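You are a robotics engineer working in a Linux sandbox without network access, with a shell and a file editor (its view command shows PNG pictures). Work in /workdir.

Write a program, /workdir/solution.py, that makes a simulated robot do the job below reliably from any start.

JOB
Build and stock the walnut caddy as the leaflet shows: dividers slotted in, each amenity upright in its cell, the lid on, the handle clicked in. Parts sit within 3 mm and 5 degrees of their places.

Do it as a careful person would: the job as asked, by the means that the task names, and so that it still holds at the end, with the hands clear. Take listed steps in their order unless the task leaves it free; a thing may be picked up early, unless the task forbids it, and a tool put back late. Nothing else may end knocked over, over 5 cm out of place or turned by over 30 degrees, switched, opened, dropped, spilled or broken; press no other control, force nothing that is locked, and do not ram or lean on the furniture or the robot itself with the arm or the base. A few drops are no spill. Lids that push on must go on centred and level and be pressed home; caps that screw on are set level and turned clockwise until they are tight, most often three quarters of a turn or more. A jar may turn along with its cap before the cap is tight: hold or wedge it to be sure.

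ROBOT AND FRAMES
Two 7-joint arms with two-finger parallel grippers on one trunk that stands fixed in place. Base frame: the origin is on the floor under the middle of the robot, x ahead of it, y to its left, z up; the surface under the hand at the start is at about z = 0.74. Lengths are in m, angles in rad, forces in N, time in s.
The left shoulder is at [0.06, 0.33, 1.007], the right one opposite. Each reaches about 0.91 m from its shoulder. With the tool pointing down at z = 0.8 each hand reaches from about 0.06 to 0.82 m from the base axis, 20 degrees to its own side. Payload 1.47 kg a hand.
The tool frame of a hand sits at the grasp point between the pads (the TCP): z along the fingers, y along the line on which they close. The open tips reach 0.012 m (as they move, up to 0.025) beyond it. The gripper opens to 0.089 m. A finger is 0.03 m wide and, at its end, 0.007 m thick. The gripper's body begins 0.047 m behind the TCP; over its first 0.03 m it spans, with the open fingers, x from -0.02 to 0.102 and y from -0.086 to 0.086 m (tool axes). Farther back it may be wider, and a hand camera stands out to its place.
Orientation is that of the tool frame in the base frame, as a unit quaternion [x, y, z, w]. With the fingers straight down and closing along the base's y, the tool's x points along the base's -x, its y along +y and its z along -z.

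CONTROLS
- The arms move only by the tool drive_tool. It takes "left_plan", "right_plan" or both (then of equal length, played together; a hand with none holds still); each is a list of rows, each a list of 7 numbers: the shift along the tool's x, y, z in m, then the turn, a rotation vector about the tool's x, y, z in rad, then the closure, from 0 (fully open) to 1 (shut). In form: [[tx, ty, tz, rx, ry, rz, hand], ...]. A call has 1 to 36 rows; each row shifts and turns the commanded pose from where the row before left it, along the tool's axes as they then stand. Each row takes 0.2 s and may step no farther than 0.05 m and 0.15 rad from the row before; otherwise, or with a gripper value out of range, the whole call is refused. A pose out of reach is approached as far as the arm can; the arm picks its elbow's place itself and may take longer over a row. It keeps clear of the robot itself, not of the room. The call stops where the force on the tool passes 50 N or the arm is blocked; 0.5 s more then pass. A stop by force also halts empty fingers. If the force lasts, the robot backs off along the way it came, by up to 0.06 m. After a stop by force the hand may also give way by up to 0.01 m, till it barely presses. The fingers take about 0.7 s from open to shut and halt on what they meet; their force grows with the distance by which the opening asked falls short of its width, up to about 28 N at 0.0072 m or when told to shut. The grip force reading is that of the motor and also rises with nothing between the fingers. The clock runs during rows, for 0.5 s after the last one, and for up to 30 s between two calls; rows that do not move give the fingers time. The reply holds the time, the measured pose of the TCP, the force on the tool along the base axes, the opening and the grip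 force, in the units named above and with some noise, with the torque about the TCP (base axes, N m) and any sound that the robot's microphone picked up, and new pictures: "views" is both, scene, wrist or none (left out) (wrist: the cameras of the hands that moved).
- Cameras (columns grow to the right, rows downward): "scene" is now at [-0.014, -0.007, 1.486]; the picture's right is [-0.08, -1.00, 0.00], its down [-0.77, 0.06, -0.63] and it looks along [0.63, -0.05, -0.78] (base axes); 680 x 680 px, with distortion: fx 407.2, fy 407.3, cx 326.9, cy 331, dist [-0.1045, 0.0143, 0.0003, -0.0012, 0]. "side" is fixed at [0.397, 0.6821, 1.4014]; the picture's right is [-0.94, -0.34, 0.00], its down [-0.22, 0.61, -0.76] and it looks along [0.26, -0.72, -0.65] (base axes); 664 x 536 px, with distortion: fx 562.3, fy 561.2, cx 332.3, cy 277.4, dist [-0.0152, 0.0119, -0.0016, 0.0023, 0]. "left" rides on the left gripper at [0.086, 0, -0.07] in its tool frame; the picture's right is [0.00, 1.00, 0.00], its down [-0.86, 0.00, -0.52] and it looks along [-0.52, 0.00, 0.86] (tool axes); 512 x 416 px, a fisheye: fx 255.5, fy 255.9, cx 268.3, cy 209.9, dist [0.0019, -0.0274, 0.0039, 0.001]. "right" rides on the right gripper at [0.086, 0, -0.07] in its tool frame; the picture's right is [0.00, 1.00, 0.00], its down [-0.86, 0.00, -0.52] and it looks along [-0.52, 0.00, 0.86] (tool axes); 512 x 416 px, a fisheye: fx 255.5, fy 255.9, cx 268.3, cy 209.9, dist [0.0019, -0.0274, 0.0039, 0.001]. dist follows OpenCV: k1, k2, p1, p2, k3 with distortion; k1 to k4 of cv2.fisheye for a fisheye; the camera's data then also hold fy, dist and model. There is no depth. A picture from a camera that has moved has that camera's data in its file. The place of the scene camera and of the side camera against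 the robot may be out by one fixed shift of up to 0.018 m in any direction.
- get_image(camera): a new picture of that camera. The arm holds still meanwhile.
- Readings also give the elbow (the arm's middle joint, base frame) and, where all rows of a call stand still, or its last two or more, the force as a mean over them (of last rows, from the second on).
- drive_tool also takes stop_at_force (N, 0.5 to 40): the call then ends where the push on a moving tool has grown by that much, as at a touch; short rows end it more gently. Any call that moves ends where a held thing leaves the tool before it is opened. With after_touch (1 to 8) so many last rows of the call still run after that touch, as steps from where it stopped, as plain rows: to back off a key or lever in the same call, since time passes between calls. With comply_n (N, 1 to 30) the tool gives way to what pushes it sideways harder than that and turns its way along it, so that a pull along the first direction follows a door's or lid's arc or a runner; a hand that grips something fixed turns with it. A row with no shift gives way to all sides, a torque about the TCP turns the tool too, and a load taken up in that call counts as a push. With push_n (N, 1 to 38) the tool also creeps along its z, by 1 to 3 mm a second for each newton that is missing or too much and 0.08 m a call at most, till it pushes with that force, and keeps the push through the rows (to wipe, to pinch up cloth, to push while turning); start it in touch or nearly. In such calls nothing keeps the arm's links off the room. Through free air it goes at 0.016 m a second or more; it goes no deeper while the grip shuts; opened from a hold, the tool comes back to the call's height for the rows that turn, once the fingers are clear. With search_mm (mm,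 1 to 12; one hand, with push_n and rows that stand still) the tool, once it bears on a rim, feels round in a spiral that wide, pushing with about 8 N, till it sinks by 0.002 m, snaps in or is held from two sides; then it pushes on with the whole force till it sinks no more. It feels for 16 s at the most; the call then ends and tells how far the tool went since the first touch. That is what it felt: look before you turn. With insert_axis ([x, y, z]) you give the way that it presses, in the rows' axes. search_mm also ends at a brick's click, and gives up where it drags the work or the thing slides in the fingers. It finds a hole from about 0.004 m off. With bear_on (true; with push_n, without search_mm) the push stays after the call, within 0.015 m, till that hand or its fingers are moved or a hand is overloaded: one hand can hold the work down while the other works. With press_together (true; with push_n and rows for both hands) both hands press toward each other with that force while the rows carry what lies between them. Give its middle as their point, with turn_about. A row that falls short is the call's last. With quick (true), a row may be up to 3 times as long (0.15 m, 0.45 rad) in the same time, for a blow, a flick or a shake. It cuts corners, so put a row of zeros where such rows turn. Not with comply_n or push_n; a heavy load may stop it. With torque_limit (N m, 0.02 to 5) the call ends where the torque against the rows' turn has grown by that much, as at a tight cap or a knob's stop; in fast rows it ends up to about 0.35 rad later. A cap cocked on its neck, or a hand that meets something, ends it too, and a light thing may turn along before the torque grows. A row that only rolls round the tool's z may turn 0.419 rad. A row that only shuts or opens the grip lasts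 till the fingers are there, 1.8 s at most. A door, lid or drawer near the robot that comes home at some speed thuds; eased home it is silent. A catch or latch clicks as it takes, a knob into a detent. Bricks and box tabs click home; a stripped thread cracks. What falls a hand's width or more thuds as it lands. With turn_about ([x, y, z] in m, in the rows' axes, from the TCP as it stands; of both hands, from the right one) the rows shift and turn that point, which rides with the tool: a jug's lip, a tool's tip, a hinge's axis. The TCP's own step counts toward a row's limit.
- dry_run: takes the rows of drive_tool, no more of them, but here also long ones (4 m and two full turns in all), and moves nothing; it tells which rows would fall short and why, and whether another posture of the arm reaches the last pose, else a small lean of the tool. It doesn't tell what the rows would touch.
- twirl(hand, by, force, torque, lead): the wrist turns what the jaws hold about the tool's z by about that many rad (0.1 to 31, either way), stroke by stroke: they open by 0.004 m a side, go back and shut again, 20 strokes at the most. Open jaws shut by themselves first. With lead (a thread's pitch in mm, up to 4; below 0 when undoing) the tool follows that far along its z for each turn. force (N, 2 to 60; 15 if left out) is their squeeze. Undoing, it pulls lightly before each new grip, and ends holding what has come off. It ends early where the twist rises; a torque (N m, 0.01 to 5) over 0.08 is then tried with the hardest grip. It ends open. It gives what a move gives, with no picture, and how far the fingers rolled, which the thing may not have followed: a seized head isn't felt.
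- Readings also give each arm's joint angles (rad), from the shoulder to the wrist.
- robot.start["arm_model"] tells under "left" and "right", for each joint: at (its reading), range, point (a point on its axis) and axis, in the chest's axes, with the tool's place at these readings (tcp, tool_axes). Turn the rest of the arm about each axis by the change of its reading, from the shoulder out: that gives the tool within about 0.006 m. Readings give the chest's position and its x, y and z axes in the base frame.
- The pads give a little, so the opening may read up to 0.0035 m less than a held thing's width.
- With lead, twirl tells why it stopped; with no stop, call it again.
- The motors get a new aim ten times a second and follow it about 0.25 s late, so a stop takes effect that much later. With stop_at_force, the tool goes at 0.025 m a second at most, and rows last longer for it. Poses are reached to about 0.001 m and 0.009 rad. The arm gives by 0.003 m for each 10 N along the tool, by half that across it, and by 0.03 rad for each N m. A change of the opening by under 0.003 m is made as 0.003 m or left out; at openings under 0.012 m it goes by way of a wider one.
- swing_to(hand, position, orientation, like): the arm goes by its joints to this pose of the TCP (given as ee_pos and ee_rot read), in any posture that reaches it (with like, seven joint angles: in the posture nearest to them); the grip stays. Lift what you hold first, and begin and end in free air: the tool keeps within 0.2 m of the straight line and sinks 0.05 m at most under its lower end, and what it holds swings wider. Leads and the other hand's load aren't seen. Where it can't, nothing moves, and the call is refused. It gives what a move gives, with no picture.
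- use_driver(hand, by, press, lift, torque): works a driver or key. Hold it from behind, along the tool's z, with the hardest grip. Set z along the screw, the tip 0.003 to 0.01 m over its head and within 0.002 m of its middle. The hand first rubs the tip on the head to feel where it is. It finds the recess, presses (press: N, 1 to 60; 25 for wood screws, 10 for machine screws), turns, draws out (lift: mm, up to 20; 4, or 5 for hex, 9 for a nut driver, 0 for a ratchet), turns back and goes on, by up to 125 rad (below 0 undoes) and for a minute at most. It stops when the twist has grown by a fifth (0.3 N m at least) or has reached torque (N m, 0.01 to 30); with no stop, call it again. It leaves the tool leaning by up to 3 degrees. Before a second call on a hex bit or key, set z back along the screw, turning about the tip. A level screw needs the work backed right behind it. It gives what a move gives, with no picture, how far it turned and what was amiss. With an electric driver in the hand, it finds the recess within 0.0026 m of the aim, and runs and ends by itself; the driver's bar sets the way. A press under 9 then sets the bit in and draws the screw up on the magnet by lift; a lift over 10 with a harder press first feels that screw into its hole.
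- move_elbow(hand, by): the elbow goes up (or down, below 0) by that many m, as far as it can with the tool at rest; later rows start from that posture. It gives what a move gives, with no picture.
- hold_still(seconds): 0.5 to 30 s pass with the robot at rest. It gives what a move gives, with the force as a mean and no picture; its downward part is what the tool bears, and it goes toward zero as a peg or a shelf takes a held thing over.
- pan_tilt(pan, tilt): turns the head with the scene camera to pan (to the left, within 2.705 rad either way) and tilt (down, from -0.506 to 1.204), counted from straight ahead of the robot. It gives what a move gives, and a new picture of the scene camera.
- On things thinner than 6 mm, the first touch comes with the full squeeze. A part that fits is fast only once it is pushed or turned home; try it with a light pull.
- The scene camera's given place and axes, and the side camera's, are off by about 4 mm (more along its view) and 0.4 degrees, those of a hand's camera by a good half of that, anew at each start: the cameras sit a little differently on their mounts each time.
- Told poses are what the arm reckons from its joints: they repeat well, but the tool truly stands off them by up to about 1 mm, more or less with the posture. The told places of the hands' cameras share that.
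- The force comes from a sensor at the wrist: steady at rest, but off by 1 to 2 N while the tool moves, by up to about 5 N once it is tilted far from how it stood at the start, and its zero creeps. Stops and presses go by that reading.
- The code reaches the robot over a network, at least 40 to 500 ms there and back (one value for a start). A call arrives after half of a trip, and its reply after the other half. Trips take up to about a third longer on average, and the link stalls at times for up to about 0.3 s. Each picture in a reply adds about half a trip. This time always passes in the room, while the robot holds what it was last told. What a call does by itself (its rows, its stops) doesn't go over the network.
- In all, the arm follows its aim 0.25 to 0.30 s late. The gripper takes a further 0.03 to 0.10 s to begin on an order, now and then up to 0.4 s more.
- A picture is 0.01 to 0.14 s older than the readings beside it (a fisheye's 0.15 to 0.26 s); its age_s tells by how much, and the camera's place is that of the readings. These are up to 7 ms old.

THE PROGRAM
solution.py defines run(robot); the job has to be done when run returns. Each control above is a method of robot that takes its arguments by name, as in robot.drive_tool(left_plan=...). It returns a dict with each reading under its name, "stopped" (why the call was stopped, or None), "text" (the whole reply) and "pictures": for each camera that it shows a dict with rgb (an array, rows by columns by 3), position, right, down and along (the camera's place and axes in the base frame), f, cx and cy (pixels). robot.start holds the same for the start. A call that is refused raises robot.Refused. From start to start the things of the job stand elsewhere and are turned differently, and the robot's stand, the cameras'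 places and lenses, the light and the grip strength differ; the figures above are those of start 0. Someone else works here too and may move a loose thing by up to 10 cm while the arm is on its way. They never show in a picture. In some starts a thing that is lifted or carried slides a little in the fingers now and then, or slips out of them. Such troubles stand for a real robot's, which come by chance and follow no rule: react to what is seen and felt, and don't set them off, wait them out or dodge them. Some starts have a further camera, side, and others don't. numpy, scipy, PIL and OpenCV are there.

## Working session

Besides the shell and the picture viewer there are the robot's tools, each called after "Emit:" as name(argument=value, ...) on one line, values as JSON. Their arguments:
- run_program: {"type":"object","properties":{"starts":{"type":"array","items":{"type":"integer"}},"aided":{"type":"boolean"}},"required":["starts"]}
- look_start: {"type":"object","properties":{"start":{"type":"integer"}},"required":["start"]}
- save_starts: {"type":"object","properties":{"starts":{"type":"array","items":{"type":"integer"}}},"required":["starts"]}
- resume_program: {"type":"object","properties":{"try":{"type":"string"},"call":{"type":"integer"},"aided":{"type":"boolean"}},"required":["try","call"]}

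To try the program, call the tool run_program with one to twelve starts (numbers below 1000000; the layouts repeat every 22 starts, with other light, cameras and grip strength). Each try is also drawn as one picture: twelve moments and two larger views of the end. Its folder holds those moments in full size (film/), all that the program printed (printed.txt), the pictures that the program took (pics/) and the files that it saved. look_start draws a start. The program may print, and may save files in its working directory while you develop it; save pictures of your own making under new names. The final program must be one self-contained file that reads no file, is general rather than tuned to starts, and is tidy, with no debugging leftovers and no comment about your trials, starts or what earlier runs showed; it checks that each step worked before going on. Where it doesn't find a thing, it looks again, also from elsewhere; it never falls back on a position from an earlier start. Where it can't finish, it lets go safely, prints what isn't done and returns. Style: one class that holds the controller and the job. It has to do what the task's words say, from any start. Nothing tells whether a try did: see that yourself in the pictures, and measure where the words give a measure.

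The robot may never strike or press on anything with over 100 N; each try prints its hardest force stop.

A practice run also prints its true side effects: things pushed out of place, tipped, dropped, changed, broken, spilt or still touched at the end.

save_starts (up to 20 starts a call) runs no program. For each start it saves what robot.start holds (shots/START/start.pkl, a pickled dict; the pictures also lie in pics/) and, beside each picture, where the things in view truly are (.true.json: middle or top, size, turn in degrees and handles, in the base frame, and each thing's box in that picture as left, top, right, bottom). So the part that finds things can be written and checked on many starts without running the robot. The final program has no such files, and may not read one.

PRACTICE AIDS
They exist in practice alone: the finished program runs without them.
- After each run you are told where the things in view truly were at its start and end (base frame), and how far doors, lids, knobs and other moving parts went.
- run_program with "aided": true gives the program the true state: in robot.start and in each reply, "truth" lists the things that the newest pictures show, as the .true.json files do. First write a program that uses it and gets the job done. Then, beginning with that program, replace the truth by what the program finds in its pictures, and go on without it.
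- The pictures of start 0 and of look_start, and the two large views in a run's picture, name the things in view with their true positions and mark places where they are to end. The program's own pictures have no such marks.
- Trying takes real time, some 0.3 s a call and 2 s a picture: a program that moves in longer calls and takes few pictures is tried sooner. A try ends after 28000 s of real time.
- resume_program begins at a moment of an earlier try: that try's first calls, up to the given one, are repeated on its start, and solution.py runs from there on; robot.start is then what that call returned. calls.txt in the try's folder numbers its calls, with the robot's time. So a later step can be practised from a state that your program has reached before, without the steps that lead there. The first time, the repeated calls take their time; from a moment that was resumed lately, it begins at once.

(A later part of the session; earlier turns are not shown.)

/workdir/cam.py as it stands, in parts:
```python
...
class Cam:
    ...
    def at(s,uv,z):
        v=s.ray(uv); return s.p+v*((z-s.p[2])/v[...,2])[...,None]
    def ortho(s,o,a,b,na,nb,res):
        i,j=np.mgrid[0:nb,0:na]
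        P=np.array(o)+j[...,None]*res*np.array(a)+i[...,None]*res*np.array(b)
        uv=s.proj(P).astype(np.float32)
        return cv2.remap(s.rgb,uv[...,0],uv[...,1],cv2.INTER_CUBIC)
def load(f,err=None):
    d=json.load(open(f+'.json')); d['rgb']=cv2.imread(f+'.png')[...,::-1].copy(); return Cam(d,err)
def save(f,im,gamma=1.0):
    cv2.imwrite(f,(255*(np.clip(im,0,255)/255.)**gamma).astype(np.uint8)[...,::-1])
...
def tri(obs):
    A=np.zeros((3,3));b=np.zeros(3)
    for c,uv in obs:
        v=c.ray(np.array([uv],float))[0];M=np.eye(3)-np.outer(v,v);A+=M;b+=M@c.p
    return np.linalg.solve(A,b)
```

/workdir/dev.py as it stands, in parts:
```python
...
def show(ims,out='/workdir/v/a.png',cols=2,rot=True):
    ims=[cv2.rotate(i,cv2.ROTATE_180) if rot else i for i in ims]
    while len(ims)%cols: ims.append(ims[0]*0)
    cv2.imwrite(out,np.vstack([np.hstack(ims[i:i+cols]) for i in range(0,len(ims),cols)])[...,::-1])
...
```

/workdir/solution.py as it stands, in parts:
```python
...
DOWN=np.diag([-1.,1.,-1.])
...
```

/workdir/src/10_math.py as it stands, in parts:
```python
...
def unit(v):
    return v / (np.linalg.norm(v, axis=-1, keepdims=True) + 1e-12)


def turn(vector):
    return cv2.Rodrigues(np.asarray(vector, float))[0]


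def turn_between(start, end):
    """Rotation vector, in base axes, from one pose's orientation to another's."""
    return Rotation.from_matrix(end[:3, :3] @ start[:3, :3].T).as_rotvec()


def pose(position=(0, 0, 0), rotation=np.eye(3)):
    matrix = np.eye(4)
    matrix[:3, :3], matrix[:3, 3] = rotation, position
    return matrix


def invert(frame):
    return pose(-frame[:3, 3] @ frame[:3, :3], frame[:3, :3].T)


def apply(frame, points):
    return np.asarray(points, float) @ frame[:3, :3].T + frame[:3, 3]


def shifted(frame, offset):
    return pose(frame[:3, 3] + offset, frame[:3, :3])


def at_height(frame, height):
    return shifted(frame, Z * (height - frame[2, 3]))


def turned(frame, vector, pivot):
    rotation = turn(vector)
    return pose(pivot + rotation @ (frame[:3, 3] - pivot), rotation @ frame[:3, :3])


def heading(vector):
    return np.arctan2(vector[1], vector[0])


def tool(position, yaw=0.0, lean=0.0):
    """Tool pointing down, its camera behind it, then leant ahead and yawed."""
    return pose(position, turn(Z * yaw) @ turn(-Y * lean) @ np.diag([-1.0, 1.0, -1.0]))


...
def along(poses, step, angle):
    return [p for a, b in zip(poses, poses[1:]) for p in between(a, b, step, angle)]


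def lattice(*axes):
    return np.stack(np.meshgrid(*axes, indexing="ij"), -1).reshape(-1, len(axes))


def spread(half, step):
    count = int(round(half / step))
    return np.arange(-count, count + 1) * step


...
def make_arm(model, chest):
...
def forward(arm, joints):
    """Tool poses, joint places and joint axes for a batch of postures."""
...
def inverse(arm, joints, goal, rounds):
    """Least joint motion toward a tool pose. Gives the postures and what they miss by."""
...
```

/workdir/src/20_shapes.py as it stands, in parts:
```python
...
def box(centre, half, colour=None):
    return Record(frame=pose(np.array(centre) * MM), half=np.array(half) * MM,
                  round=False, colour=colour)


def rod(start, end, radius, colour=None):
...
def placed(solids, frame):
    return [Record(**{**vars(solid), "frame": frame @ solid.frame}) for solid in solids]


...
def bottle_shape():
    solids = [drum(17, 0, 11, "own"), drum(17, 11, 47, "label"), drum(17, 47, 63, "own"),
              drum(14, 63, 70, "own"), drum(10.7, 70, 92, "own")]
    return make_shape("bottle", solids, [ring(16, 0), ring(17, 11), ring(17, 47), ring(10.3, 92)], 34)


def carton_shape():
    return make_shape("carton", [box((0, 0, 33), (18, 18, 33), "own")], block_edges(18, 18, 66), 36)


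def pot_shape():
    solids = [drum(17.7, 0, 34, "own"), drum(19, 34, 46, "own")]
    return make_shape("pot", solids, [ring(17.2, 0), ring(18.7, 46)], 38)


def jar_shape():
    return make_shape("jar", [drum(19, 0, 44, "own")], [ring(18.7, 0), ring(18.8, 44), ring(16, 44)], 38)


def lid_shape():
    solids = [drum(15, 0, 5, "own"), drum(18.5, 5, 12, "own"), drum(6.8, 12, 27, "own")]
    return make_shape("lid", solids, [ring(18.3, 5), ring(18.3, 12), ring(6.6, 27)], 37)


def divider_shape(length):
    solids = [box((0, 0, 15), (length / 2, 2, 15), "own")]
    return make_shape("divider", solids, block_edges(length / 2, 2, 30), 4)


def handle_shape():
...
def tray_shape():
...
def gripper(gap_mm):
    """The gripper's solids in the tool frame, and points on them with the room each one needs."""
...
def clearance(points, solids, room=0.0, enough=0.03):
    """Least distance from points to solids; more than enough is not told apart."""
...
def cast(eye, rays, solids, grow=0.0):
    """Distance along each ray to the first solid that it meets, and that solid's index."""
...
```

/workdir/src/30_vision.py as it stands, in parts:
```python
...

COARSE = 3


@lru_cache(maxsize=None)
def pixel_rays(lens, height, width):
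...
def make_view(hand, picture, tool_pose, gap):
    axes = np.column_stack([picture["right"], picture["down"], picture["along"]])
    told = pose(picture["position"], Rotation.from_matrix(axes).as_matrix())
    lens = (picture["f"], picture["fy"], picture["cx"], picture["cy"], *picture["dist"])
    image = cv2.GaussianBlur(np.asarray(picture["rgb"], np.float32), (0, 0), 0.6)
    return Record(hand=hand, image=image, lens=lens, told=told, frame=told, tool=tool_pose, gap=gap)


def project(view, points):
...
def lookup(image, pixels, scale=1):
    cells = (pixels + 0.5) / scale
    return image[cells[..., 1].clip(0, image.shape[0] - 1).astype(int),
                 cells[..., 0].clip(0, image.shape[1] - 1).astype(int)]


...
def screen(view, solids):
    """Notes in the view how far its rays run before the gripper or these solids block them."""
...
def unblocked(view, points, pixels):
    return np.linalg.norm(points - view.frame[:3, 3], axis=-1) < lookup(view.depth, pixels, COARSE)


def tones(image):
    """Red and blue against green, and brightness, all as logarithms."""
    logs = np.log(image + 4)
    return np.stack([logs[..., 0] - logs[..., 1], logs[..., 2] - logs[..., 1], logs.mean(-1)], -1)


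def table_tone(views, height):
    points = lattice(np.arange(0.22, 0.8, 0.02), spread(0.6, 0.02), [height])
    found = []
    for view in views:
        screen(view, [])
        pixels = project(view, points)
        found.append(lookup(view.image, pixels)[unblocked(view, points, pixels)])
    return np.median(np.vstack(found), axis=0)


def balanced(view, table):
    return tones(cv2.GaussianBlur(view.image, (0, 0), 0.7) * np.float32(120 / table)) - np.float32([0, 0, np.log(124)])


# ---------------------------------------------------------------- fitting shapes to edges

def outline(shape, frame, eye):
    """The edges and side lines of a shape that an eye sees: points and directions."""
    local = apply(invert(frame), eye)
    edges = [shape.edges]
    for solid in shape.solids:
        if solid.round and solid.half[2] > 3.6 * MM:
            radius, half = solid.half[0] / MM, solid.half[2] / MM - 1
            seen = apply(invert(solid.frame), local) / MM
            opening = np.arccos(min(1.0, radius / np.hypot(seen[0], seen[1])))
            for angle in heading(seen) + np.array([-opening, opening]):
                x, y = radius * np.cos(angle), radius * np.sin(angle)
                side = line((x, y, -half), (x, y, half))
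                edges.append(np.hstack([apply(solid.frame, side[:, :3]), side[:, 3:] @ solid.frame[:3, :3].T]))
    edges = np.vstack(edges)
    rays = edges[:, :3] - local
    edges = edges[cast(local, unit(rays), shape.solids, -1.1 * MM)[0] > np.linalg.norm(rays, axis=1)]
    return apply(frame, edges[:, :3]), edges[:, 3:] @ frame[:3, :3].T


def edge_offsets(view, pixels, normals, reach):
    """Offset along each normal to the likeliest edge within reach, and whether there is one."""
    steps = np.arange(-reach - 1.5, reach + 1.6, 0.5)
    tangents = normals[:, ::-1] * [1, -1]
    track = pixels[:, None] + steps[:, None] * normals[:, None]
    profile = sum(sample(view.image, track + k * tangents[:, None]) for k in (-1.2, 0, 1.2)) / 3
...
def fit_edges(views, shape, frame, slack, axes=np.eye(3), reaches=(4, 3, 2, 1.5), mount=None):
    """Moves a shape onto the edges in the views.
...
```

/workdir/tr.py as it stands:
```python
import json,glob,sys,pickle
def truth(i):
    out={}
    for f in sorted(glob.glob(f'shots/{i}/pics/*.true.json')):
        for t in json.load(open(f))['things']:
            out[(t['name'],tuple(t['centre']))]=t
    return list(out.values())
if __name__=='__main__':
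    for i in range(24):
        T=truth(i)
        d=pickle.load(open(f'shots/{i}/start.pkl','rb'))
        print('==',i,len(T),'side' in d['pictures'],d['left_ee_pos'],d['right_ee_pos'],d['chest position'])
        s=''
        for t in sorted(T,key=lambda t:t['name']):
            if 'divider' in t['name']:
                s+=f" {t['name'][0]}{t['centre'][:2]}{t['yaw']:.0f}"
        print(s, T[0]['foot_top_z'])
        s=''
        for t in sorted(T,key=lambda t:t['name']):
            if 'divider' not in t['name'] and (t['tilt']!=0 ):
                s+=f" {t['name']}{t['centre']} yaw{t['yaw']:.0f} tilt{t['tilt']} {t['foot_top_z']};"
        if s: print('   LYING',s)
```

View /workdir/v/a.png

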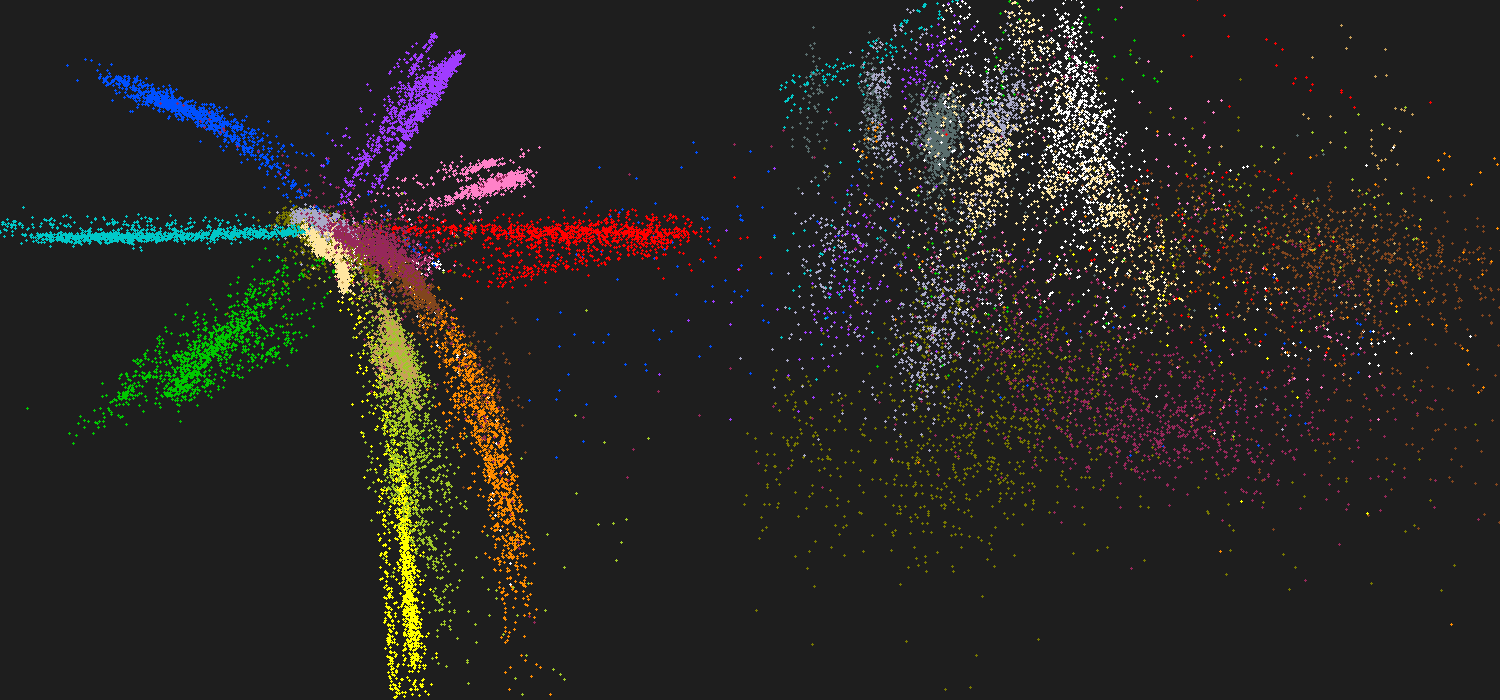

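```bash
cd /workdir; python - <<'E'
s=open('src/30_vision.py').read()
a=s.index('def table_tone'); b=s.index('# ---------------------------------------------------------------- fitting shapes')
s=s[:a]+'''def table_tone(views, height):
    """The table's colour in this camera: the commonest tint where the table should show."""
    points = lattice(np.arange(0.22, 0.8, 0.01), spread(0.6, 0.01), [height])
    found = []
    for view in views:
        screen(view, [])
        pixels = project(view, points)
        found.append(lookup(cv2.blur(view.image, (5, 5)), pixels)[unblocked(view, points, pixels)])
    found = np.vstack(found)
    tints = tones(found)[:, :2]
    alike = np.linalg.norm(tints[::len(tints) // 200 + 1, None] - tints, axis=2) < 0.025
    return np.median(found[alike[alike.sum(1).argmax()]], axis=0)


def balanced(view, table):
    image = cv2.GaussianBlur(view.image, (0, 0), 0.7) * np.float32(120 / table)
    return tones(image) - np.float32([0, 0, np.log(124)])


@lru_cache(maxsize=None)
def palette():
    """For each colour, how likely every cell of a grid of tones is to be that colour."""
    cells = lattice(*TONE_GRID)
    density = {}
    for name, (*middle, a, b, c, ab, ac, bc) in COLOURS.items():
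        scatter = np.array([[1, ab, ac], [ab, 1, bc], [ac, bc, 1]]) * np.outer([a, b, c], [a, b, c])
        scatter += np.diag([1.0, 1.0, 100.0])
        offset = 100 * cells - middle
        square = (offset @ np.linalg.inv(scatter) * offset).sum(1)
        density[name] = (1 + square / 5) ** -4 / np.sqrt(np.linalg.det(scatter))
    rivals = 0.3 * sum(density.values()) + 0.7 * density["table"] + 1e-7
    return {name: np.float32(value / (0.7 * value + rivals)) for name, value in density.items()}


def classify(view, table):
    tone = balanced(view, table)
    view.cells = np.ravel_multi_index(
        [np.searchsorted((axis[1:] + axis[:-1]) / 2, tone[..., k]) for k, axis in enumerate(TONE_GRID)],
        [len(axis) for axis in TONE_GRID])


# ---------------------------------------------------------------- finding shapes by colour

def silhouette(shape, frame, eye, count):
    """Points on the side of a shape that faces an eye and points just beside it, with their solids."""
    local = apply(invert(frame), eye)
    ahead = unit(shape.middle - local)
    across = unit(np.cross(ahead, X if abs(ahead[0]) < 0.8 else Y))
    basis = np.array([across, np.cross(ahead, across)])
    rays = shape.cloud - local
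    span = np.linalg.norm(shape.middle - local)
    flat = rays @ basis.T * (span / np.maximum(rays @ ahead, 0.3 * span))[:, None]
    low, high = flat.min(0) - 8 * MM, flat.max(0) + 8 * MM
    step = max(1.5 * MM, (high - low).max() / 90)
    grid = [np.arange(a, b, step) for a, b in zip(low, high)]
    rays = unit(lattice(*grid) @ basis + span * ahead)
    depth, which = cast(local, rays, shape.solids)
    empty = (which < 0).reshape(len(grid[0]), -1)
    apart, nearest = ndimage.distance_transform_edt(empty, return_indices=True)
    nearest, apart = np.ravel_multi_index(nearest, empty.shape).ravel(), apart.ravel() * step
    points = apply(frame, local + rays * depth[nearest, None].clip(max=9))
    groups = []
    for group in (apart == 0, (apart > 1.4 * MM) & (apart < 4.6 * MM + step)):
        group = np.random.default_rng(0).permutation(np.flatnonzero(group))[:count]
        groups.append((points[group], which[nearest[group]]))
    return groups


def agreement(views, thing, frame, offsets, count=120):
    """How well the colours in the views agree with a thing at this pose plus each offset."""
    colours = np.array([thing.colour if s.colour == "own" else s.colour for s in thing.shape.solids])
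    total, weight = np.zeros(len(offsets)), np.full(len(offsets), 0.25)
    centres = apply(frame, thing.shape.middle) + offsets
    for view in views:
        if (lookup(view.depth, project(view, centres), COARSE) == 0).all():
            continue
        means, shares = [], []
        for points, which in silhouette(thing.shape, frame, view.frame[:3, 3], count):
            points = points + offsets[:, None]
            pixels = project(view, points)
            seen, cells = unblocked(view, points, pixels), lookup(view.cells, pixels)
            value = sum(palette()[c][cells] * (colours[which] == c) for c in set(colours))
            means.append((value * seen).sum(1) / (seen.sum(1) + 2))
            shares.append(seen.sum(1) / max(1, len(which)))
        total += shares[0] * (means[0] - 0.8 * means[1])
        weight += shares[0]
    return total / weight


def likely_spots(views, thing, height, count):
    """Where a level slice through the room has the thing's colour in all views: (x, y, yaw)."""
    step, half = 3 * MM, thing.shape.half
    xs, ys = np.arange(0.18, 0.94, step), spread(0.68, step)
    points = lattice(xs, ys, [height])
    colours = {thing.colour if s.colour == "own" else s.colour for s in thing.shape.solids}
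    chart = sum(palette()[c] * (1 if c == thing.colour else 0.6) for c in colours)
    total, weight = 0, 0.5
    for view in views:
        pixels = project(view, points)
        seen = unblocked(view, points, pixels)
        total, weight = total + seen * chart[lookup(view.cells, pixels)], weight + seen
    layer = np.float32(total / weight).reshape(len(xs), len(ys))
    yaws = [0.0] if half.max() < 0.05 else spread(np.pi / 2, 3 * DEG)[1:]
    axis = spread(np.hypot(half[0], half[1]) + 0.015, step)
    scores = []
    for yaw in yaws:
        over = np.abs(lattice(axis, axis) @ turn(Z * yaw)[:2, :2]) - half[:2]
        over = over.max(1) if len(yaws) > 1 else np.linalg.norm(over + half[:2], axis=1) - half[0]
        inside, beside = over < 0, (over > 4 * MM) & (over < 0.014)
        kernel = inside / inside.sum() - 0.8 * beside / beside.sum()
        scores.append(cv2.filter2D(layer, -1, np.float32(kernel).reshape(len(axis), -1)))
    best = np.max(scores, 0)
    rows, columns = np.nonzero((best == ndimage.maximum_filter(best, 11)) & (best > 0.05))
    order = np.argsort(-best[rows, columns])[:count]
    return [(xs[i], ys[j], yaws[np.argmax([s[i, j] for s in scores])])
            for i, j in zip(rows[order], columns[order])]


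'''+s[b:]
s=s.replace('COARSE = 3\n','''COARSE = 3
TONE_GRID = (np.sinh(np.linspace(-3, 3, 71)) / 9, np.sinh(np.linspace(-3.4, 2.6, 71)) / 9,
             np.linspace(-2.2, 0.8, 21))
''')
open('src/30_vision.py','w').write(s)
E
cat > mkcol.sh <<'E'
(printf '\n# Tones relative to the table, in hundredths: means, spreads and correlations.\nCOLOURS = {\n'; cat v/colours.txt; echo '}') > src/05_colours.py
E
python samples.py; python train.py | cut -c1-80; sh mkcol.sh
```

```text
    "table": (0, 0, 1, 0.8, 0.7, 11.2, 0.3, 0.4, 0.6), 57686
    "blue": (-46, 38, -53, 12.2, 6.2, 22.3, -0.9, 0.2, -0.1), 1310
    "yellow": (28, -118, -45, 2.9, 24.0, 26.8, -0.9, -0.4, 0.4), 1301
    "pink": (57, 15, -17, 6.1, 2.1, 22.1, 0.9, -0.1, 0.1), 1792
    "white": (10, -7, 5, 1.7, 1.5, 25.2, -0.6, 0.1, 0.4), 1176
    "red": (82, -3, -69, 22.0, 3.4, 33.0, -0.0, -0.2, -0.2), 4200
    "black": (3, -4, -118, 6.4, 4.2, 32.7, -0.5, 0.5, -0.3), 4351
    "green": (-40, -42, -71, 11.7, 10.1, 35.1, 0.8, 0.4, 0.0), 5555
    "orange": (54, -68, -62, 8.6, 23.5, 30.3, -0.9, -0.0, -0.2), 4943
    "teal": (-57, -3, -42, 24.2, 1.1, 38.7, 0.5, 0.5, 0.0), 3065
    "purple": (32, 43, -21, 8.1, 10.1, 30.5, 0.9, 0.3, -0.1), 2821
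    "grey": (4, -1, -25, 3.3, 1.0, 41.9, -0.3, 0.9, -0.3), 3763
    "cream": (10, -13, -34, 3.2, 4.2, 24.4, -0.9, -0.2, 0.5), 958
    "wood": (25, -44, -65, 2.8, 6.7, 27.7, -0.8, -0.2, 0.5), 26560
    "walnut": (30, -20, -67, 5.7, 7.2, 29.9, -0.9, -0.6, 0.6), 113944
    "label": (18, -7, -116, 8.0, 6.1, 26.2, -0.6, -0.4, 0.2), 2245
    "brass": (28, -69, -63, 7.2, 24.7, 31.6, -0.7, -0.4, 0.5), 3067
```

```bash
cd /workdir; cat > t.py <<'E'
import numpy as np
from cam import *
er=np.load('v/mr.npy'); el=np.load('v/ml.npy'); P='runs/007_start0/pics/'
L=lambda n:load(P+n+'_left',el); R=lambda n:load(P+n+'_right',er); U=lambda x,y:(511-x,415-y)
S=load(P+'000_scene')
print('BL',tri([(L('036'),U(253,309)),(L('040'),U(381,231)),(L('035'),U(251,222)),(L('037'),U(172,211))]))
print('TL',tri([(L('036'),U(254,68)),(S,(196,162))]))
print('BR',tri([(L('037'),U(454,213)),(R('023'),U(226,157)),(L('035'),U(460,219))]))
print('mat FL',L('026').at(np.array([U(119,222)],float),0.752),'FR',R('022').at(np.array([U(379,320)],float),0.752), 'FR',R('005').at(np.array([U(329,309)],float),0.752))
c=L('040'); im=c.ortho([0.82,0.42,0.752],[0,-1,0],[-1,0,0],1000,840,0.0005); im=grid(im,[0.82,0.42,0.752],[0,-1,0],[-1,0,0],0.0005,0.02)
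c=R('023'); im2=c.ortho([0.90,0.0,0.752],[0,-1,0],[-1,0,0],800,840,0.0005); im2=grid(im2,[0.90,0.0,0.752],[0,-1,0],[-1,0,0],0.0005,0.02)
save('v/a.png',np.hstack([im,im2]),0.7)
E
python t.py
```

```text
BL [0.79850145 0.23737245 0.74680379]
TL [0.92780353 0.23580942 1.00307761]
BR [ 0.79578478 -0.18260676  0.74594788]
mat FL [[0.449972   0.37047886 0.752     ]] FR [[ 0.45147991 -0.30338324  0.752     ]] FR [[ 0.45019181 -0.30444855  0.752     ]]
```

View /workdir/v/a.png

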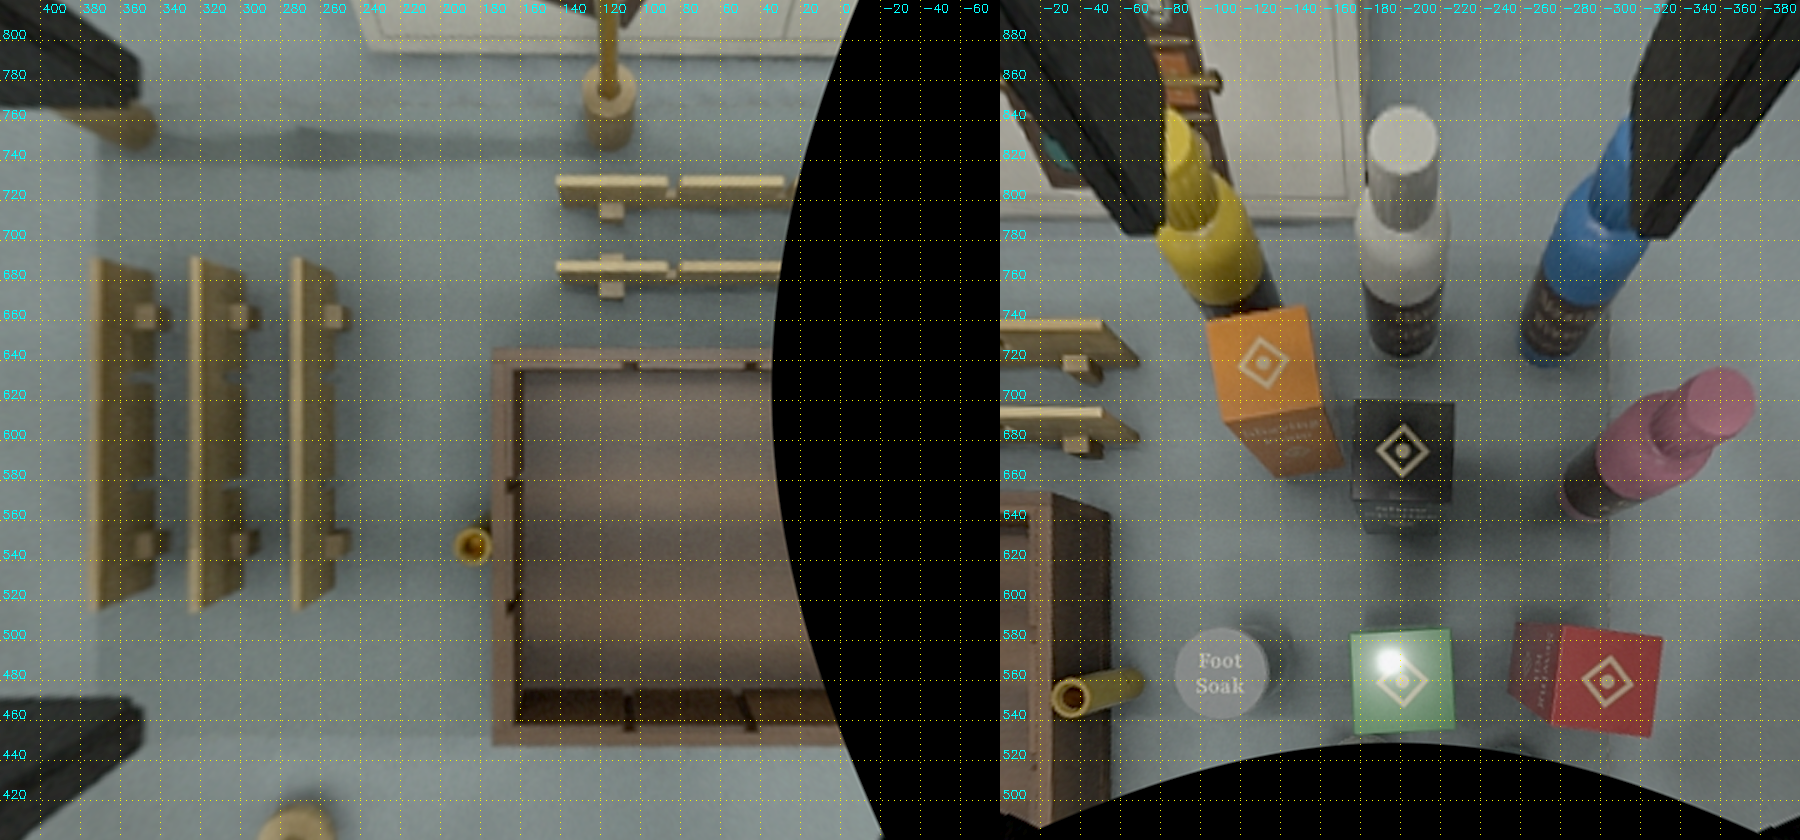

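```bash
cd /workdir; cat > src/03_const.py <<'E'
OPEN = 0.0888
TABLE_HEIGHT = 0.74
PERCH_HEIGHT = 1.03
MAT = 0.012
FLOOR = 0.010
RIM = 0.040
PITCH = 0.052

# The leaflet's plan: rows from the back to the front, each from the left to the right.
ROWS = (
    (("mouth rinse", "blue"), ("hair balm", "yellow"), ("bath foam", "pink"), ("hand cream", "white")),
    (("sewing kit", "red"), ("shoe sponge", "black"), ("cotton buds", "green"), ("shaving foam", "orange")),
    (("face scrub", "teal"), ("body butter", "purple"), ("foot soak", "grey"), ("cream jar", "cream")),
)
E
cat >> src/20_shapes.py <<'E'


def workbench():
    """Table, mat, walls and leaflet, about the place where the tray stands at first."""
    leaflet = box((307, -28, 120), (4, 212, 153))
    leaflet.frame = turned(leaflet.frame, Y * 27 * DEG, leaflet.frame[:3, 3])
    return [box((12, 0, -62), (400, 900, 50)), box((52, -22, -6), (162, 339, 6)), leaflet,
            box((462, 0, 400), (50, 900, 600)), box((0, -800, 400), (900, 50, 600))]


def holder(shape):
    """What a divider or the handle stands in at first."""
    if shape.kind == "handle":
        return [rod((x, 0, -8), (x, 0, 27), 11) for x in (-118.5, 118.5)]
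    reach = shape.half[0] / MM - 22
    return [box((x, y, 4.5), (6, 4, 4.5)) for x in (-reach, reach) for y in (-6.5, 6.5)]
E
cat >> src/10_math.py <<'E'


def shoulder(arm):
    return apply(arm.chest, arm.points[0])


def side_of(arm):
    return np.sign(shoulder(arm)[1])


def overreach(arm, goal):
    """By how much the wrist would have to be farther out than the straight arm allows."""
    offset = goal[:3, 3] - 0.247 * goal[:3, 2] - shoulder(arm)
    axial = offset @ goal[:3, 2]
    return np.hypot(axial, np.sqrt(max(0.0, offset @ offset - axial ** 2)) - 0.076) - 0.646


def perch(arm, goal):
    """A pose like this one, high up and drawn back, where the arm is free to swing."""
    offset = (goal[:3, 3] - shoulder(arm)) * [1, 1, 0]
    span = np.clip(np.linalg.norm(offset), 0.38, 0.54)
    return at_height(pose(shoulder(arm) + unit(offset) * span, goal[:3, :3]), PERCH_HEIGHT)


def postures(arm, goal):
    """Several postures of the arm that reach a tool pose."""
    azimuth = heading(goal[:3, 3] - 0.247 * goal[:3, 2] - shoulder(arm)) * -side_of(arm)
    seeds = np.array([[azimuth - 0.8 * twist, 0.3 + 0.3 * abs(twist), twist, 1.7, -0.4 * twist, bend, roll]
                      for twist in (-0.7, 0.0, 0.7, 1.4) for bend in (1.0, -0.3) for roll in (-2, 0, 2)])
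    joints, miss = inverse(arm, seeds, goal, 20)
    joints = (joints[miss < MM] + np.pi) % (2 * np.pi) - np.pi
    return joints[np.unique(np.round(joints / 0.25), axis=0, return_index=True)[1]]


def ease(arm, joints, path):
    """How far each posture keeps from the arm's limits, the table and the wall along a path."""
    low, high = arm.low + 0.12, arm.high - 0.12
    low[[1, 3, 5]], high[[3, 5]] = (-0.9, 0.55, -1.2), (2.85, 2.5)
    spare = np.full(len(joints), 0.6)
    for goal in along(path, 0.05, 0.2):
        before = joints
        joints, miss = inverse(arm, joints, goal, 4)
        _, points, _ = forward(arm, joints)
        elbow, wrist = points[:, 3], points[:, 5]
        spare = np.min([spare, (joints - low).min(1), (high - joints).min(1), 500 * (1.5 * MM - miss),
                        1.0 - np.abs(joints - before).max(1), 5 * (wrist[:, 2] - TABLE_HEIGHT - 0.13),
                        5 * (0.56 - np.abs(elbow[:, 1])), 5 * (elbow[:, 2] - 0.98),
                        5 * (np.linalg.norm((wrist - shoulder(arm))[:, :2], axis=1) - 0.17),
                        5 * (wrist[:, 0] - 0.08)], 0)
        if spare.max() < 0:
            break
    return spare
E
cat > src/50_class.py <<'E'


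class CaddyBuilder:
    """The controller of both arms and the job."""

    def __init__(self, robot):
        self.robot = robot
        self.reading = dict(robot.start)
        axes = Rotation.from_matrix(np.array(robot.start["chest axes"]).T).as_matrix()
        chest = pose(robot.start["chest position"], axes)
        self.arms = {hand: make_arm(robot.start["arm_model"][hand], chest) for hand in HANDS}
        self.aim = {hand: self.tool_pose(hand) for hand in HANDS}
        self.asked_gap = dict.fromkeys(HANDS, OPEN)
        self.mount = {hand: np.zeros(6) for hand in HANDS}
        self.table_colour = {}
        self.parked = set()
        self.station = None
        self.fixtures = [box((570, 0, TABLE_HEIGHT / MM - 50), (400, 900, 50))]

        self.tray = self.make_thing("tray", tray_shape(), "walnut")
        long, short = divider_shape(209), divider_shape(157)
        self.dividers = [self.make_thing("long divider", long, "wood") for _ in range(2)]
        self.dividers += [self.make_thing("short divider", short, "wood") for _ in range(3)]
        shapes = [bottle_shape()] * 4 + [carton_shape()] * 4 + [pot_shape()] * 3 + [jar_shape()]
        self.amenities = []
        for (row, column), shape in zip(product(range(3), range(4)), shapes):
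            name, colour = ROWS[row][column]
            cell = pose(((1 - row) * PITCH, (1.5 - column) * PITCH, FLOOR))
            self.amenities.append(self.make_thing(name, shape, colour, cell))
        self.jar = self.amenities[-1]
        self.lid = self.make_thing("lid", lid_shape(), "wood")
        self.handle = self.make_thing("handle", handle_shape(), "brass")
        self.things = [self.tray, *self.dividers, self.handle, *self.amenities, self.lid]

    @staticmethod
    def make_thing(name, shape, colour, place=None):
        """pose: where it was last seen; place: where it belongs, in the tray's frame."""
        return Record(name=name, shape=shape, colour=colour, place=place, pose=None,
                      hand=None, grip=None, done=False)

    def solids(self, without=None):
        """Everything known that stands in the room, but for one thing and what the hands hold."""
        found = list(self.fixtures)
        for thing in self.things:
            if thing is not without and thing.pose is not None and thing.hand is None:
                found += placed(thing.shape.solids, thing.pose)
        return found

    # ------------------------------------------------------------ moving

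    def tool_pose(self, hand):
        rotation = Rotation.from_quat(self.reading[hand + "_ee_rot"]).as_matrix()
        return pose(self.reading[hand + "_ee_pos"], rotation)

    def joints(self, hand):
        return np.array([self.reading[hand + "_joint angles"]])

    def gap(self, hand):
        return self.reading[hand + "_finger_gap"]

    def force(self, hand):
        return np.array(self.reading[hand + "_ft_force"])

    def load(self, hand):
        return next((thing for thing in self.things if thing.hand == hand), None)

    def play(self, hand, rows, **options):
        """Runs rows of a shift and a turn each. Tells whether they ran to their end."""
        closure = float(np.clip(1 - self.asked_gap[hand] / OPEN, 0, 1))
        rows = [[*map(float, row), closure] for row in rows]
        self.parked.discard(hand)
        for first in range(0, len(rows), 36):
            reply = self.robot.drive_tool(**{hand + "_plan": rows[first:first + 36]}, **options)
            self.reading.update(reply)
            if reply["stopped"] or "out of reach" in reply["text"]:
                self.aim[hand] = self.tool_pose(hand)
                return False
        return True

    def drive(self, hand, path, step=0.04, angle=0.13, **options):
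        """Takes the tool along straight ways through these poses and lets it come to rest."""
        poses = [self.aim[hand], *along([self.aim[hand], *path], step, angle)]
        moves = [invert(a) @ b for a, b in zip(poses, poses[1:])]
        rows = [[*move[:3, 3], *Rotation.from_matrix(move[:3, :3]).as_rotvec()] for move in moves]
        self.aim[hand] = path[-1]
        if not self.play(hand, rows + [[0] * 6] * 2, **options):
            return False
        reached, aim = self.tool_pose(hand), self.aim[hand]
        self.aim[hand] = shifted(turned(aim, 0.3 * turn_between(aim, reached), aim[:3, 3]),
                                 0.3 * (reached[:3, 3] - aim[:3, 3]))
        return True

    def set_gap(self, hand, gap):
        if abs(gap - self.asked_gap[hand]) > 0.5 * MM:
            self.asked_gap[hand] = gap
            self.play(hand, [[0] * 6] * 3)

    def swing(self, hand, goal, posture):
        try:
            self.reading.update(self.robot.swing_to(
                hand=hand, position=goal[:3, 3].tolist(), like=posture.tolist(),
                orientation=Rotation.from_matrix(goal[:3, :3]).as_quat().tolist()))
        except self.robot.Refused:
            return False
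        self.aim[hand] = self.tool_pose(hand)
        self.parked.discard(hand)
        return np.linalg.norm(self.aim[hand][:3, 3] - goal[:3, 3]) < 0.02

    # ------------------------------------------------------------ planning ways

    @staticmethod
    def room(poses, gap, solids, load=None):
        """Least clearance of the gripper, and of points that ride with it, over some poses."""
        parts = gripper(round(gap / MM))
        cloud, room = parts.cloud, parts.room
        if load is not None:
            cloud, room = np.vstack([cloud, load]), np.concatenate([room, np.zeros(len(load))])
        return clearance(np.vstack([apply(p, cloud) for p in poses]), solids, np.tile(room, len(poses)))

    def route(self, start, goal, gap, solids, load=None):
        """The lowest way from one tool pose to another that passes clear of everything."""
        for height in np.arange(min(start[2, 3], goal[2, 3]), PERCH_HEIGHT + 0.05, 0.012):
            ends = [at_height(end, max(height, end[2, 3])) for end in (start, goal)]
            if all(self.room([end], gap, solids, load) > 0.012 for end in ends) and \
                    self.room(along(ends, 0.02, 0.15), gap, solids, load) > 0.012:
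                return [start, *ends, goal]
        return None

    def entry(self, hand, path, gap):
        """A way from a perch to the start of a path, and postures there that can follow both."""
        arm = self.arms[hand]
        if max(overreach(arm, p) for p in path) > 0:
            return None
        top = perch(arm, path[0])
        joints = postures(arm, top)
        if not len(joints) or ease(arm, joints, [top, *path]).max() < 0:
            return None
        way = self.route(top, path[0], gap, self.solids())
        if way is None:
            return None
        spare = ease(arm, joints, way + path[1:])
        order = np.argsort(0.04 * np.abs(joints - self.joints(hand)).sum(1) - spare)
        return Record(way=way, postures=joints[order[spare[order] > 0]]) if spare.max() > 0 else None

    def rise(self, hand):
        """Takes the hand up to a perch."""
        for _ in range(3):
            here = self.aim[hand]
            top = perch(self.arms[hand], here)
            if here[2, 3] > PERCH_HEIGHT - 0.035 and here[0, 3] < 0.63:
                return
            way = self.route(here, top, self.gap(hand), self.solids()) or [at_height(here, PERCH_HEIGHT), top]
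            self.drive(hand, way)

    def swing_is_clear(self, hand, posture):
        joints = np.linspace(self.joints(hand)[0], posture, 25)
        return self.room(forward(self.arms[hand], joints)[0], self.gap(hand), self.solids()) > 0.025

    def enter(self, hand, path, gap):
        """Brings the empty hand to the start of a path, in a posture that can follow all of it."""
        arm = self.arms[hand]
        self.park(HANDS[hand == "left"])
        way = self.route(self.aim[hand], path[0], max(gap, self.gap(hand)), self.solids())
        if way is None or ease(arm, self.joints(hand), way + path[1:])[0] < 0.15:
            entry = self.entry(hand, path, gap)
            if entry is None:
                return False
            self.rise(hand)
            way = entry.way
            if not any(self.swing_is_clear(hand, p) and self.swing(hand, way[0], p) for p in entry.postures):
                return False
        self.asked_gap[hand] = gap
        return self.drive(hand, way[1:])

    def park(self, hand):
        if hand not in self.parked:
            arm = self.arms[hand]
            goal = tool((0.42, 0.42 * side_of(arm), PERCH_HEIGHT + 0.02))
            self.rise(hand)
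            joints = postures(arm, goal)
            for posture in joints[np.argsort(-ease(arm, joints, [goal, goal]))]:
                if self.swing_is_clear(hand, posture) and self.swing(hand, goal, posture):
                    break
            self.parked.add(hand)
E
cat > src/55_look.py <<'E'

    # ------------------------------------------------------------ looking

    def look(self, hand):
        reply = self.robot.get_image(camera=hand)
        self.reading.update(reply)
        view = make_view(hand, reply["pictures"][hand], self.tool_pose(hand), self.gap(hand))
        view.frame = view.told @ pose(self.mount[hand][:3], turn(self.mount[hand][3:]))
        if hand in self.table_colour:
            classify(view, self.table_colour[hand])
        return view

    def look_from(self, hand, poses):
        """Pictures from those of the poses that the hand can get to."""
        views = []
        for goal in poses:
            if self.room([goal], OPEN, self.solids()) > 0.015 and self.enter(hand, [goal], OPEN):
                views.append(self.look(hand))
        return views

    def survey(self, hand):
        """Pictures of this hand's half of the table from high up."""
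        side = side_of(self.arms[hand])
        spots = ((0.36, 0.40), (0.62, 0.38), (0.60, 0.12), (0.36, 0.08))
        views = self.look_from(hand, [tool((x, y * side, PERCH_HEIGHT), 0.1 * side) for x, y in spots])
        if hand not in self.table_colour:
            self.table_colour[hand] = table_tone(views, TABLE_HEIGHT)
            for view in views:
                classify(view, self.table_colour[hand])
        return views

    def screen_for(self, thing, views):
        solids = self.solids(without=thing)
        for view in views:
            screen(view, solids)

    def find_tray(self, views):
        self.screen_for(self.tray, views)
        for x, y, yaw in likely_spots(views, self.tray, TABLE_HEIGHT + 0.035, 2):
            frame = pose((x, y, TABLE_HEIGHT + MAT), turn(Z * yaw))
            frame, score = self.climb(views, self.tray, frame, 4 * MM, 2 * DEG)
            if score > 0.3:
                self.tray.pose = frame
                return
        raise RuntimeError("the tray is not to be seen")

    def calibrate(self, hand, views):
        """Looks at the tray from all round to learn how the camera sits on this hand."""
        arm, centre = self.arms[hand], self.tray.pose[:3, 3]
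        side, poses = side_of(arm), []
        azimuth = heading(centre - shoulder(arm))
        for yaw, lean, height in ((0.5, 0.45, 0.18), (0.5, 0, 0.17), (1.6, 0, 0.12), (2.2, -0.3, 0.19),
                                  (3.0, 0, 0.17), (3.7, 0, 0.12), (4.7, 0, 0.17)):
            goal = tool(centre + Z * height, azimuth + side * yaw, lean)
            goal = shifted(goal, -goal[:3, 2] * [0.1, 0.1, 0] - goal[:3, 0] * [0.02, 0.02, 0])
            while overreach(arm, goal) > -0.025:
                goal = shifted(goal, turn(Z * azimuth) @ X * -0.01)
            poses.append(goal)
        views = views + self.look_from(hand, poses)
        self.screen_for(self.tray, views)
        slack = [0.01, 0.01, 2 * MM, 1e-5, 1e-5, 0.05]
        frame, support, self.mount[hand] = fit_edges(
            views, self.tray.shape, self.tray.pose, slack, reaches=(9, 7, 6, 5, 4, 3, 2, 1.5, 1.5),
            mount=self.mount[hand])
        if support < 0.6:
            raise RuntimeError(f"the {hand} camera does not agree with the tray's outline")
        self.tray.pose = frame
        return views

    @staticmethod
    def climb(views, thing, frame, step, angle):
        """Shifts and turns a resting thing to where the colours agree best."""
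        for _ in range(3):
            offsets = lattice(spread(2 * step, step), spread(2 * step, step), [0])
            centre = apply(frame, thing.shape.middle)
            trials = [turned(frame, Z * a, centre) for a in ((0, -angle, angle) if angle else (0,))]
            scores = np.array([agreement(views, thing, trial, offsets, 200) for trial in trials])
            best = np.unravel_index(scores.argmax(), scores.shape)
            frame, step, angle = shifted(trials[best[0]], offsets[best[1]]), step / 2, angle / 2
        return frame, scores.max()

    def levels(self, x, y):
        """Heights of what a loose thing may rest on near here."""
        base, spot = self.station[2, 3], np.array([[x, y, self.station[2, 3] - MAT / 2]])
        local = apply(invert(self.fixtures[1].frame), spot)[0]
        beyond = (np.abs(local) - self.fixtures[1].half)[:2].max()
        found = [base] * bool(beyond < 0.03) + [base - MAT] * bool(beyond > -0.03)
        if (np.abs(apply(invert(self.tray.pose), spot)[0]) < self.tray.shape.half)[:2].all():
            found = [base + FLOOR, base + RIM]
        return found

    @staticmethod
    def resting_poses(thing, yaw):
        """The ways in which a thing can rest on a level top, with its middle over the origin."""
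        shape = thing.shape
        if shape.kind in ("divider", "handle"):
            rotations = [turn(Z * yaw)]
        elif shape.kind == "lid":
            rotations = [np.eye(3)]
        else:
            standing = np.arange(0, 90, 18) if shape.kind == "carton" else [0]
            lying = np.arange(0, 360 if shape.kind == "bottle" else 180, 22.5)
            rotations = [turn(Z * a * DEG) for a in standing]
            rotations += [turn(Z * a * DEG) @ turn(Y * np.pi / 2) for a in lying]
        lift = 8 * MM if shape.kind == "handle" else 0
        return [pose(-(r @ shape.middle) * [1, 1, 0] + Z * (lift - (shape.cloud @ r[2]).min()), r)
                for r in rotations]

    def refine(self, views, thing, frame, step=2 * MM):
        """Fits a resting thing closely. Gives its pose and how well the pictures bear it out."""
        upright = frame[2, 2] > 0.95
        angle = 1.5 * DEG if thing.shape.half.max() > 0.05 else 8 * DEG
        if upright and thing.shape.kind in ("bottle", "pot", "jar", "lid"):
            angle = 0
        frame, _ = self.climb(views, thing, frame, step, angle)
        lean = 0.004 if upright else 0.03
        slack = [4 * MM, 4 * MM, 1 * MM, lean, lean, 0.1 if angle else 1e-5]
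        frame, support, _ = fit_edges(views, thing.shape, frame, slack)
        return frame, agreement(views, thing, frame, np.zeros((1, 3)), 400)[0] + 0.6 * support

    def find(self, thing, views):
        """Searches the whole table in these views. Tells whether the thing was found."""
        self.screen_for(thing, views)
        height = self.station[2, 3] + {"handle": 0.136, "lid": 0.002}.get(thing.shape.kind, 0.016)
        reach = 0.01 if thing.shape.kind in ("divider", "handle") else 0.02
        trials = []
        for x, y, yaw in likely_spots(views, thing, height, 3):
            near = self.best_views(views, np.array([x, y, height]))
            offsets = lattice(x + spread(reach, reach / 3), y + spread(reach, reach / 3), self.levels(x, y))
            middle = offsets.mean(0)
            for frame in self.resting_poses(thing, yaw):
                scores = agreement(near, thing, shifted(frame, middle), offsets - middle, 60)
                trials.append((scores.max(), shifted(frame, offsets[scores.argmax()]), near))
        trials.sort(key=lambda trial: -trial[0])
        fits = [self.refine(near, thing, frame) for score, frame, near in trials[:4]
                if score > 0.7 * trials[0][0] > 0]
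        frame, thing.score = max(fits, key=lambda fit: fit[1], default=(None, 0))
        if thing.score > 0.6:
            thing.pose = frame
        return thing.score > 0.6

    @staticmethod
    def best_views(views, point, count=4):
        """The nearest views in which nothing hides a point."""
        points = point + lattice(*[spread(0.015, 0.015)] * 2, [0.01])
        merits = [unblocked(view, points, project(view, points)).mean() ** 2
                  / np.linalg.norm(point - view.frame[:3, 3]) for view in views]
        return [views[k] for k in np.argsort(merits)[::-1][:count]]

    def get_bearings(self):
        self.park("left")
        views = {hand: self.survey(hand) for hand in ("right", "left")}
        self.find_tray(views["left"] + views["right"])
        self.station = self.tray.pose
        self.fixtures = placed(workbench(), self.station)
        for hand in HANDS:
            views[hand] = self.calibrate(hand, views[hand])
        self.station = self.tray.pose
        self.fixtures = placed(workbench(), self.station)
        return views["left"] + views["right"]
E
cat > devwrap.py <<'E'


# ======================= development harness
import pickle, time, traceback, os
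np.set_printoptions(precision=4, suppress=True, linewidth=220)
def desc(T):
    if T is None: return 'None'
    z=T[:3,2]; return '[%.4f %.4f %.4f] tilt %.1f az %.0f yaw %.1f'%(*T[:3,3],np.degrees(np.arccos(np.clip(abs(z[2]),-1,1))),np.degrees(heading(z)),np.degrees(heading(T[:3,0])))+(' DOWN' if z[2]<-0.05 else '')
class Tap:
    def __init__(s,robot,n=0):
        s.r=robot; s.start=robot.start; s.Refused=robot.Refused; s.n=n; s.job=None; s.truth={}; s.verbose=False
    def __getattr__(s,k):
        f=getattr(s.r,k)
        def call(**kw):
            try: r=f(**kw)
            except s.Refused as e:
                print('  REFUSED',k,e); raise
            s.n+=1
            for t in (r.get('truth') or {}).get('things',[]) if isinstance(r.get('truth'),dict) else (r.get('truth') or []): s.truth[t['name']]=t
            extra=[l for l in r['text'].split('\n') if l and not l.startswith(('clock','left_','right_','chest','head','left joints','right joints'))]
            h=kw.get('hand') or kw.get('camera') or ('left' if 'left_plan' in kw else 'right')
            if k!='get_image' and (s.verbose or r['stopped'] or extra):
                print('  #%d t%.0f %s %s'%(s.n,r['clock'],k[:5],h[0]),r[h+'_ee_pos'],'F',r[h+'_ft_force'],'gap',r[h+'_finger_gap'],r[h+'_finger_force'],r['stopped'] or '',' | '.join(extra)[:330])
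            return r
        return call
class Dev(CaddyBuilder):
    def look(self,hand):
        v=CaddyBuilder.look(self,hand); v.n=self.robot.n
        self.metas[v.n]=dict(hand=hand,tool=v.tool,gap=v.gap,things=[(t.pose,t.hand,t.grip) for t in self.things],truth=self.reading.get('truth'))
        return v
    def state(self):
        return {k:v for k,v in vars(self).items() if k not in('robot','metas')}
    def mark(self,tag):
        print('== mark %s call %d t%.0f cpu %.0f'%(tag,self.robot.n,self.reading['clock'],time.process_time()))
        st=self.state(); st['reading']={k:v for k,v in self.reading.items() if k!='pictures'}
        pickle.dump(st,open('state_%03d.pkl'%self.robot.n,'wb'))
RESUME=None
def run(robot):
    job=Dev.__new__(Dev); job.metas={}
    if RESUME:
        vars(job).update(pickle.load(open('/workdir/runs/%s/state_%03d.pkl'%RESUME,'rb'))); job.robot=Tap(robot,RESUME[1]); job.reading.update(robot.start)
    else: job.__init__(Tap(robot))
    try: main(job)
    except Exception: traceback.print_exc(file=__import__('sys').stdout)
    job.mark('end')
    pickle.dump(dict(metas=job.metas,state=job.state()),open('metas.pkl','wb'))
E
cat > build.sh <<'E'
#!/bin/sh
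# build.sh main.py [try call]
cd /workdir
cat src/[0-8]*.py devwrap.py $1 > solution.py
if [ -n "$2" ]; then echo "RESUME=('$2',$3)" >> solution.py; fi
python -m py_compile solution.py && echo built
E
chmod +x build.sh
cat > m1.py <<'E'
def main(j):
    views=j.get_bearings()
    print('tray',desc(j.tray.pose),j.mount,[v.n for v in views])
    j.mark('bearings')
    for t in j.things[1:]:
        t0=time.time(); ok=j.find(t,views); print(t.name,ok,round(t.score,2),desc(t.pose),round(time.time()-t0,1))
E
./build.sh m1.py
```

```text
built
```

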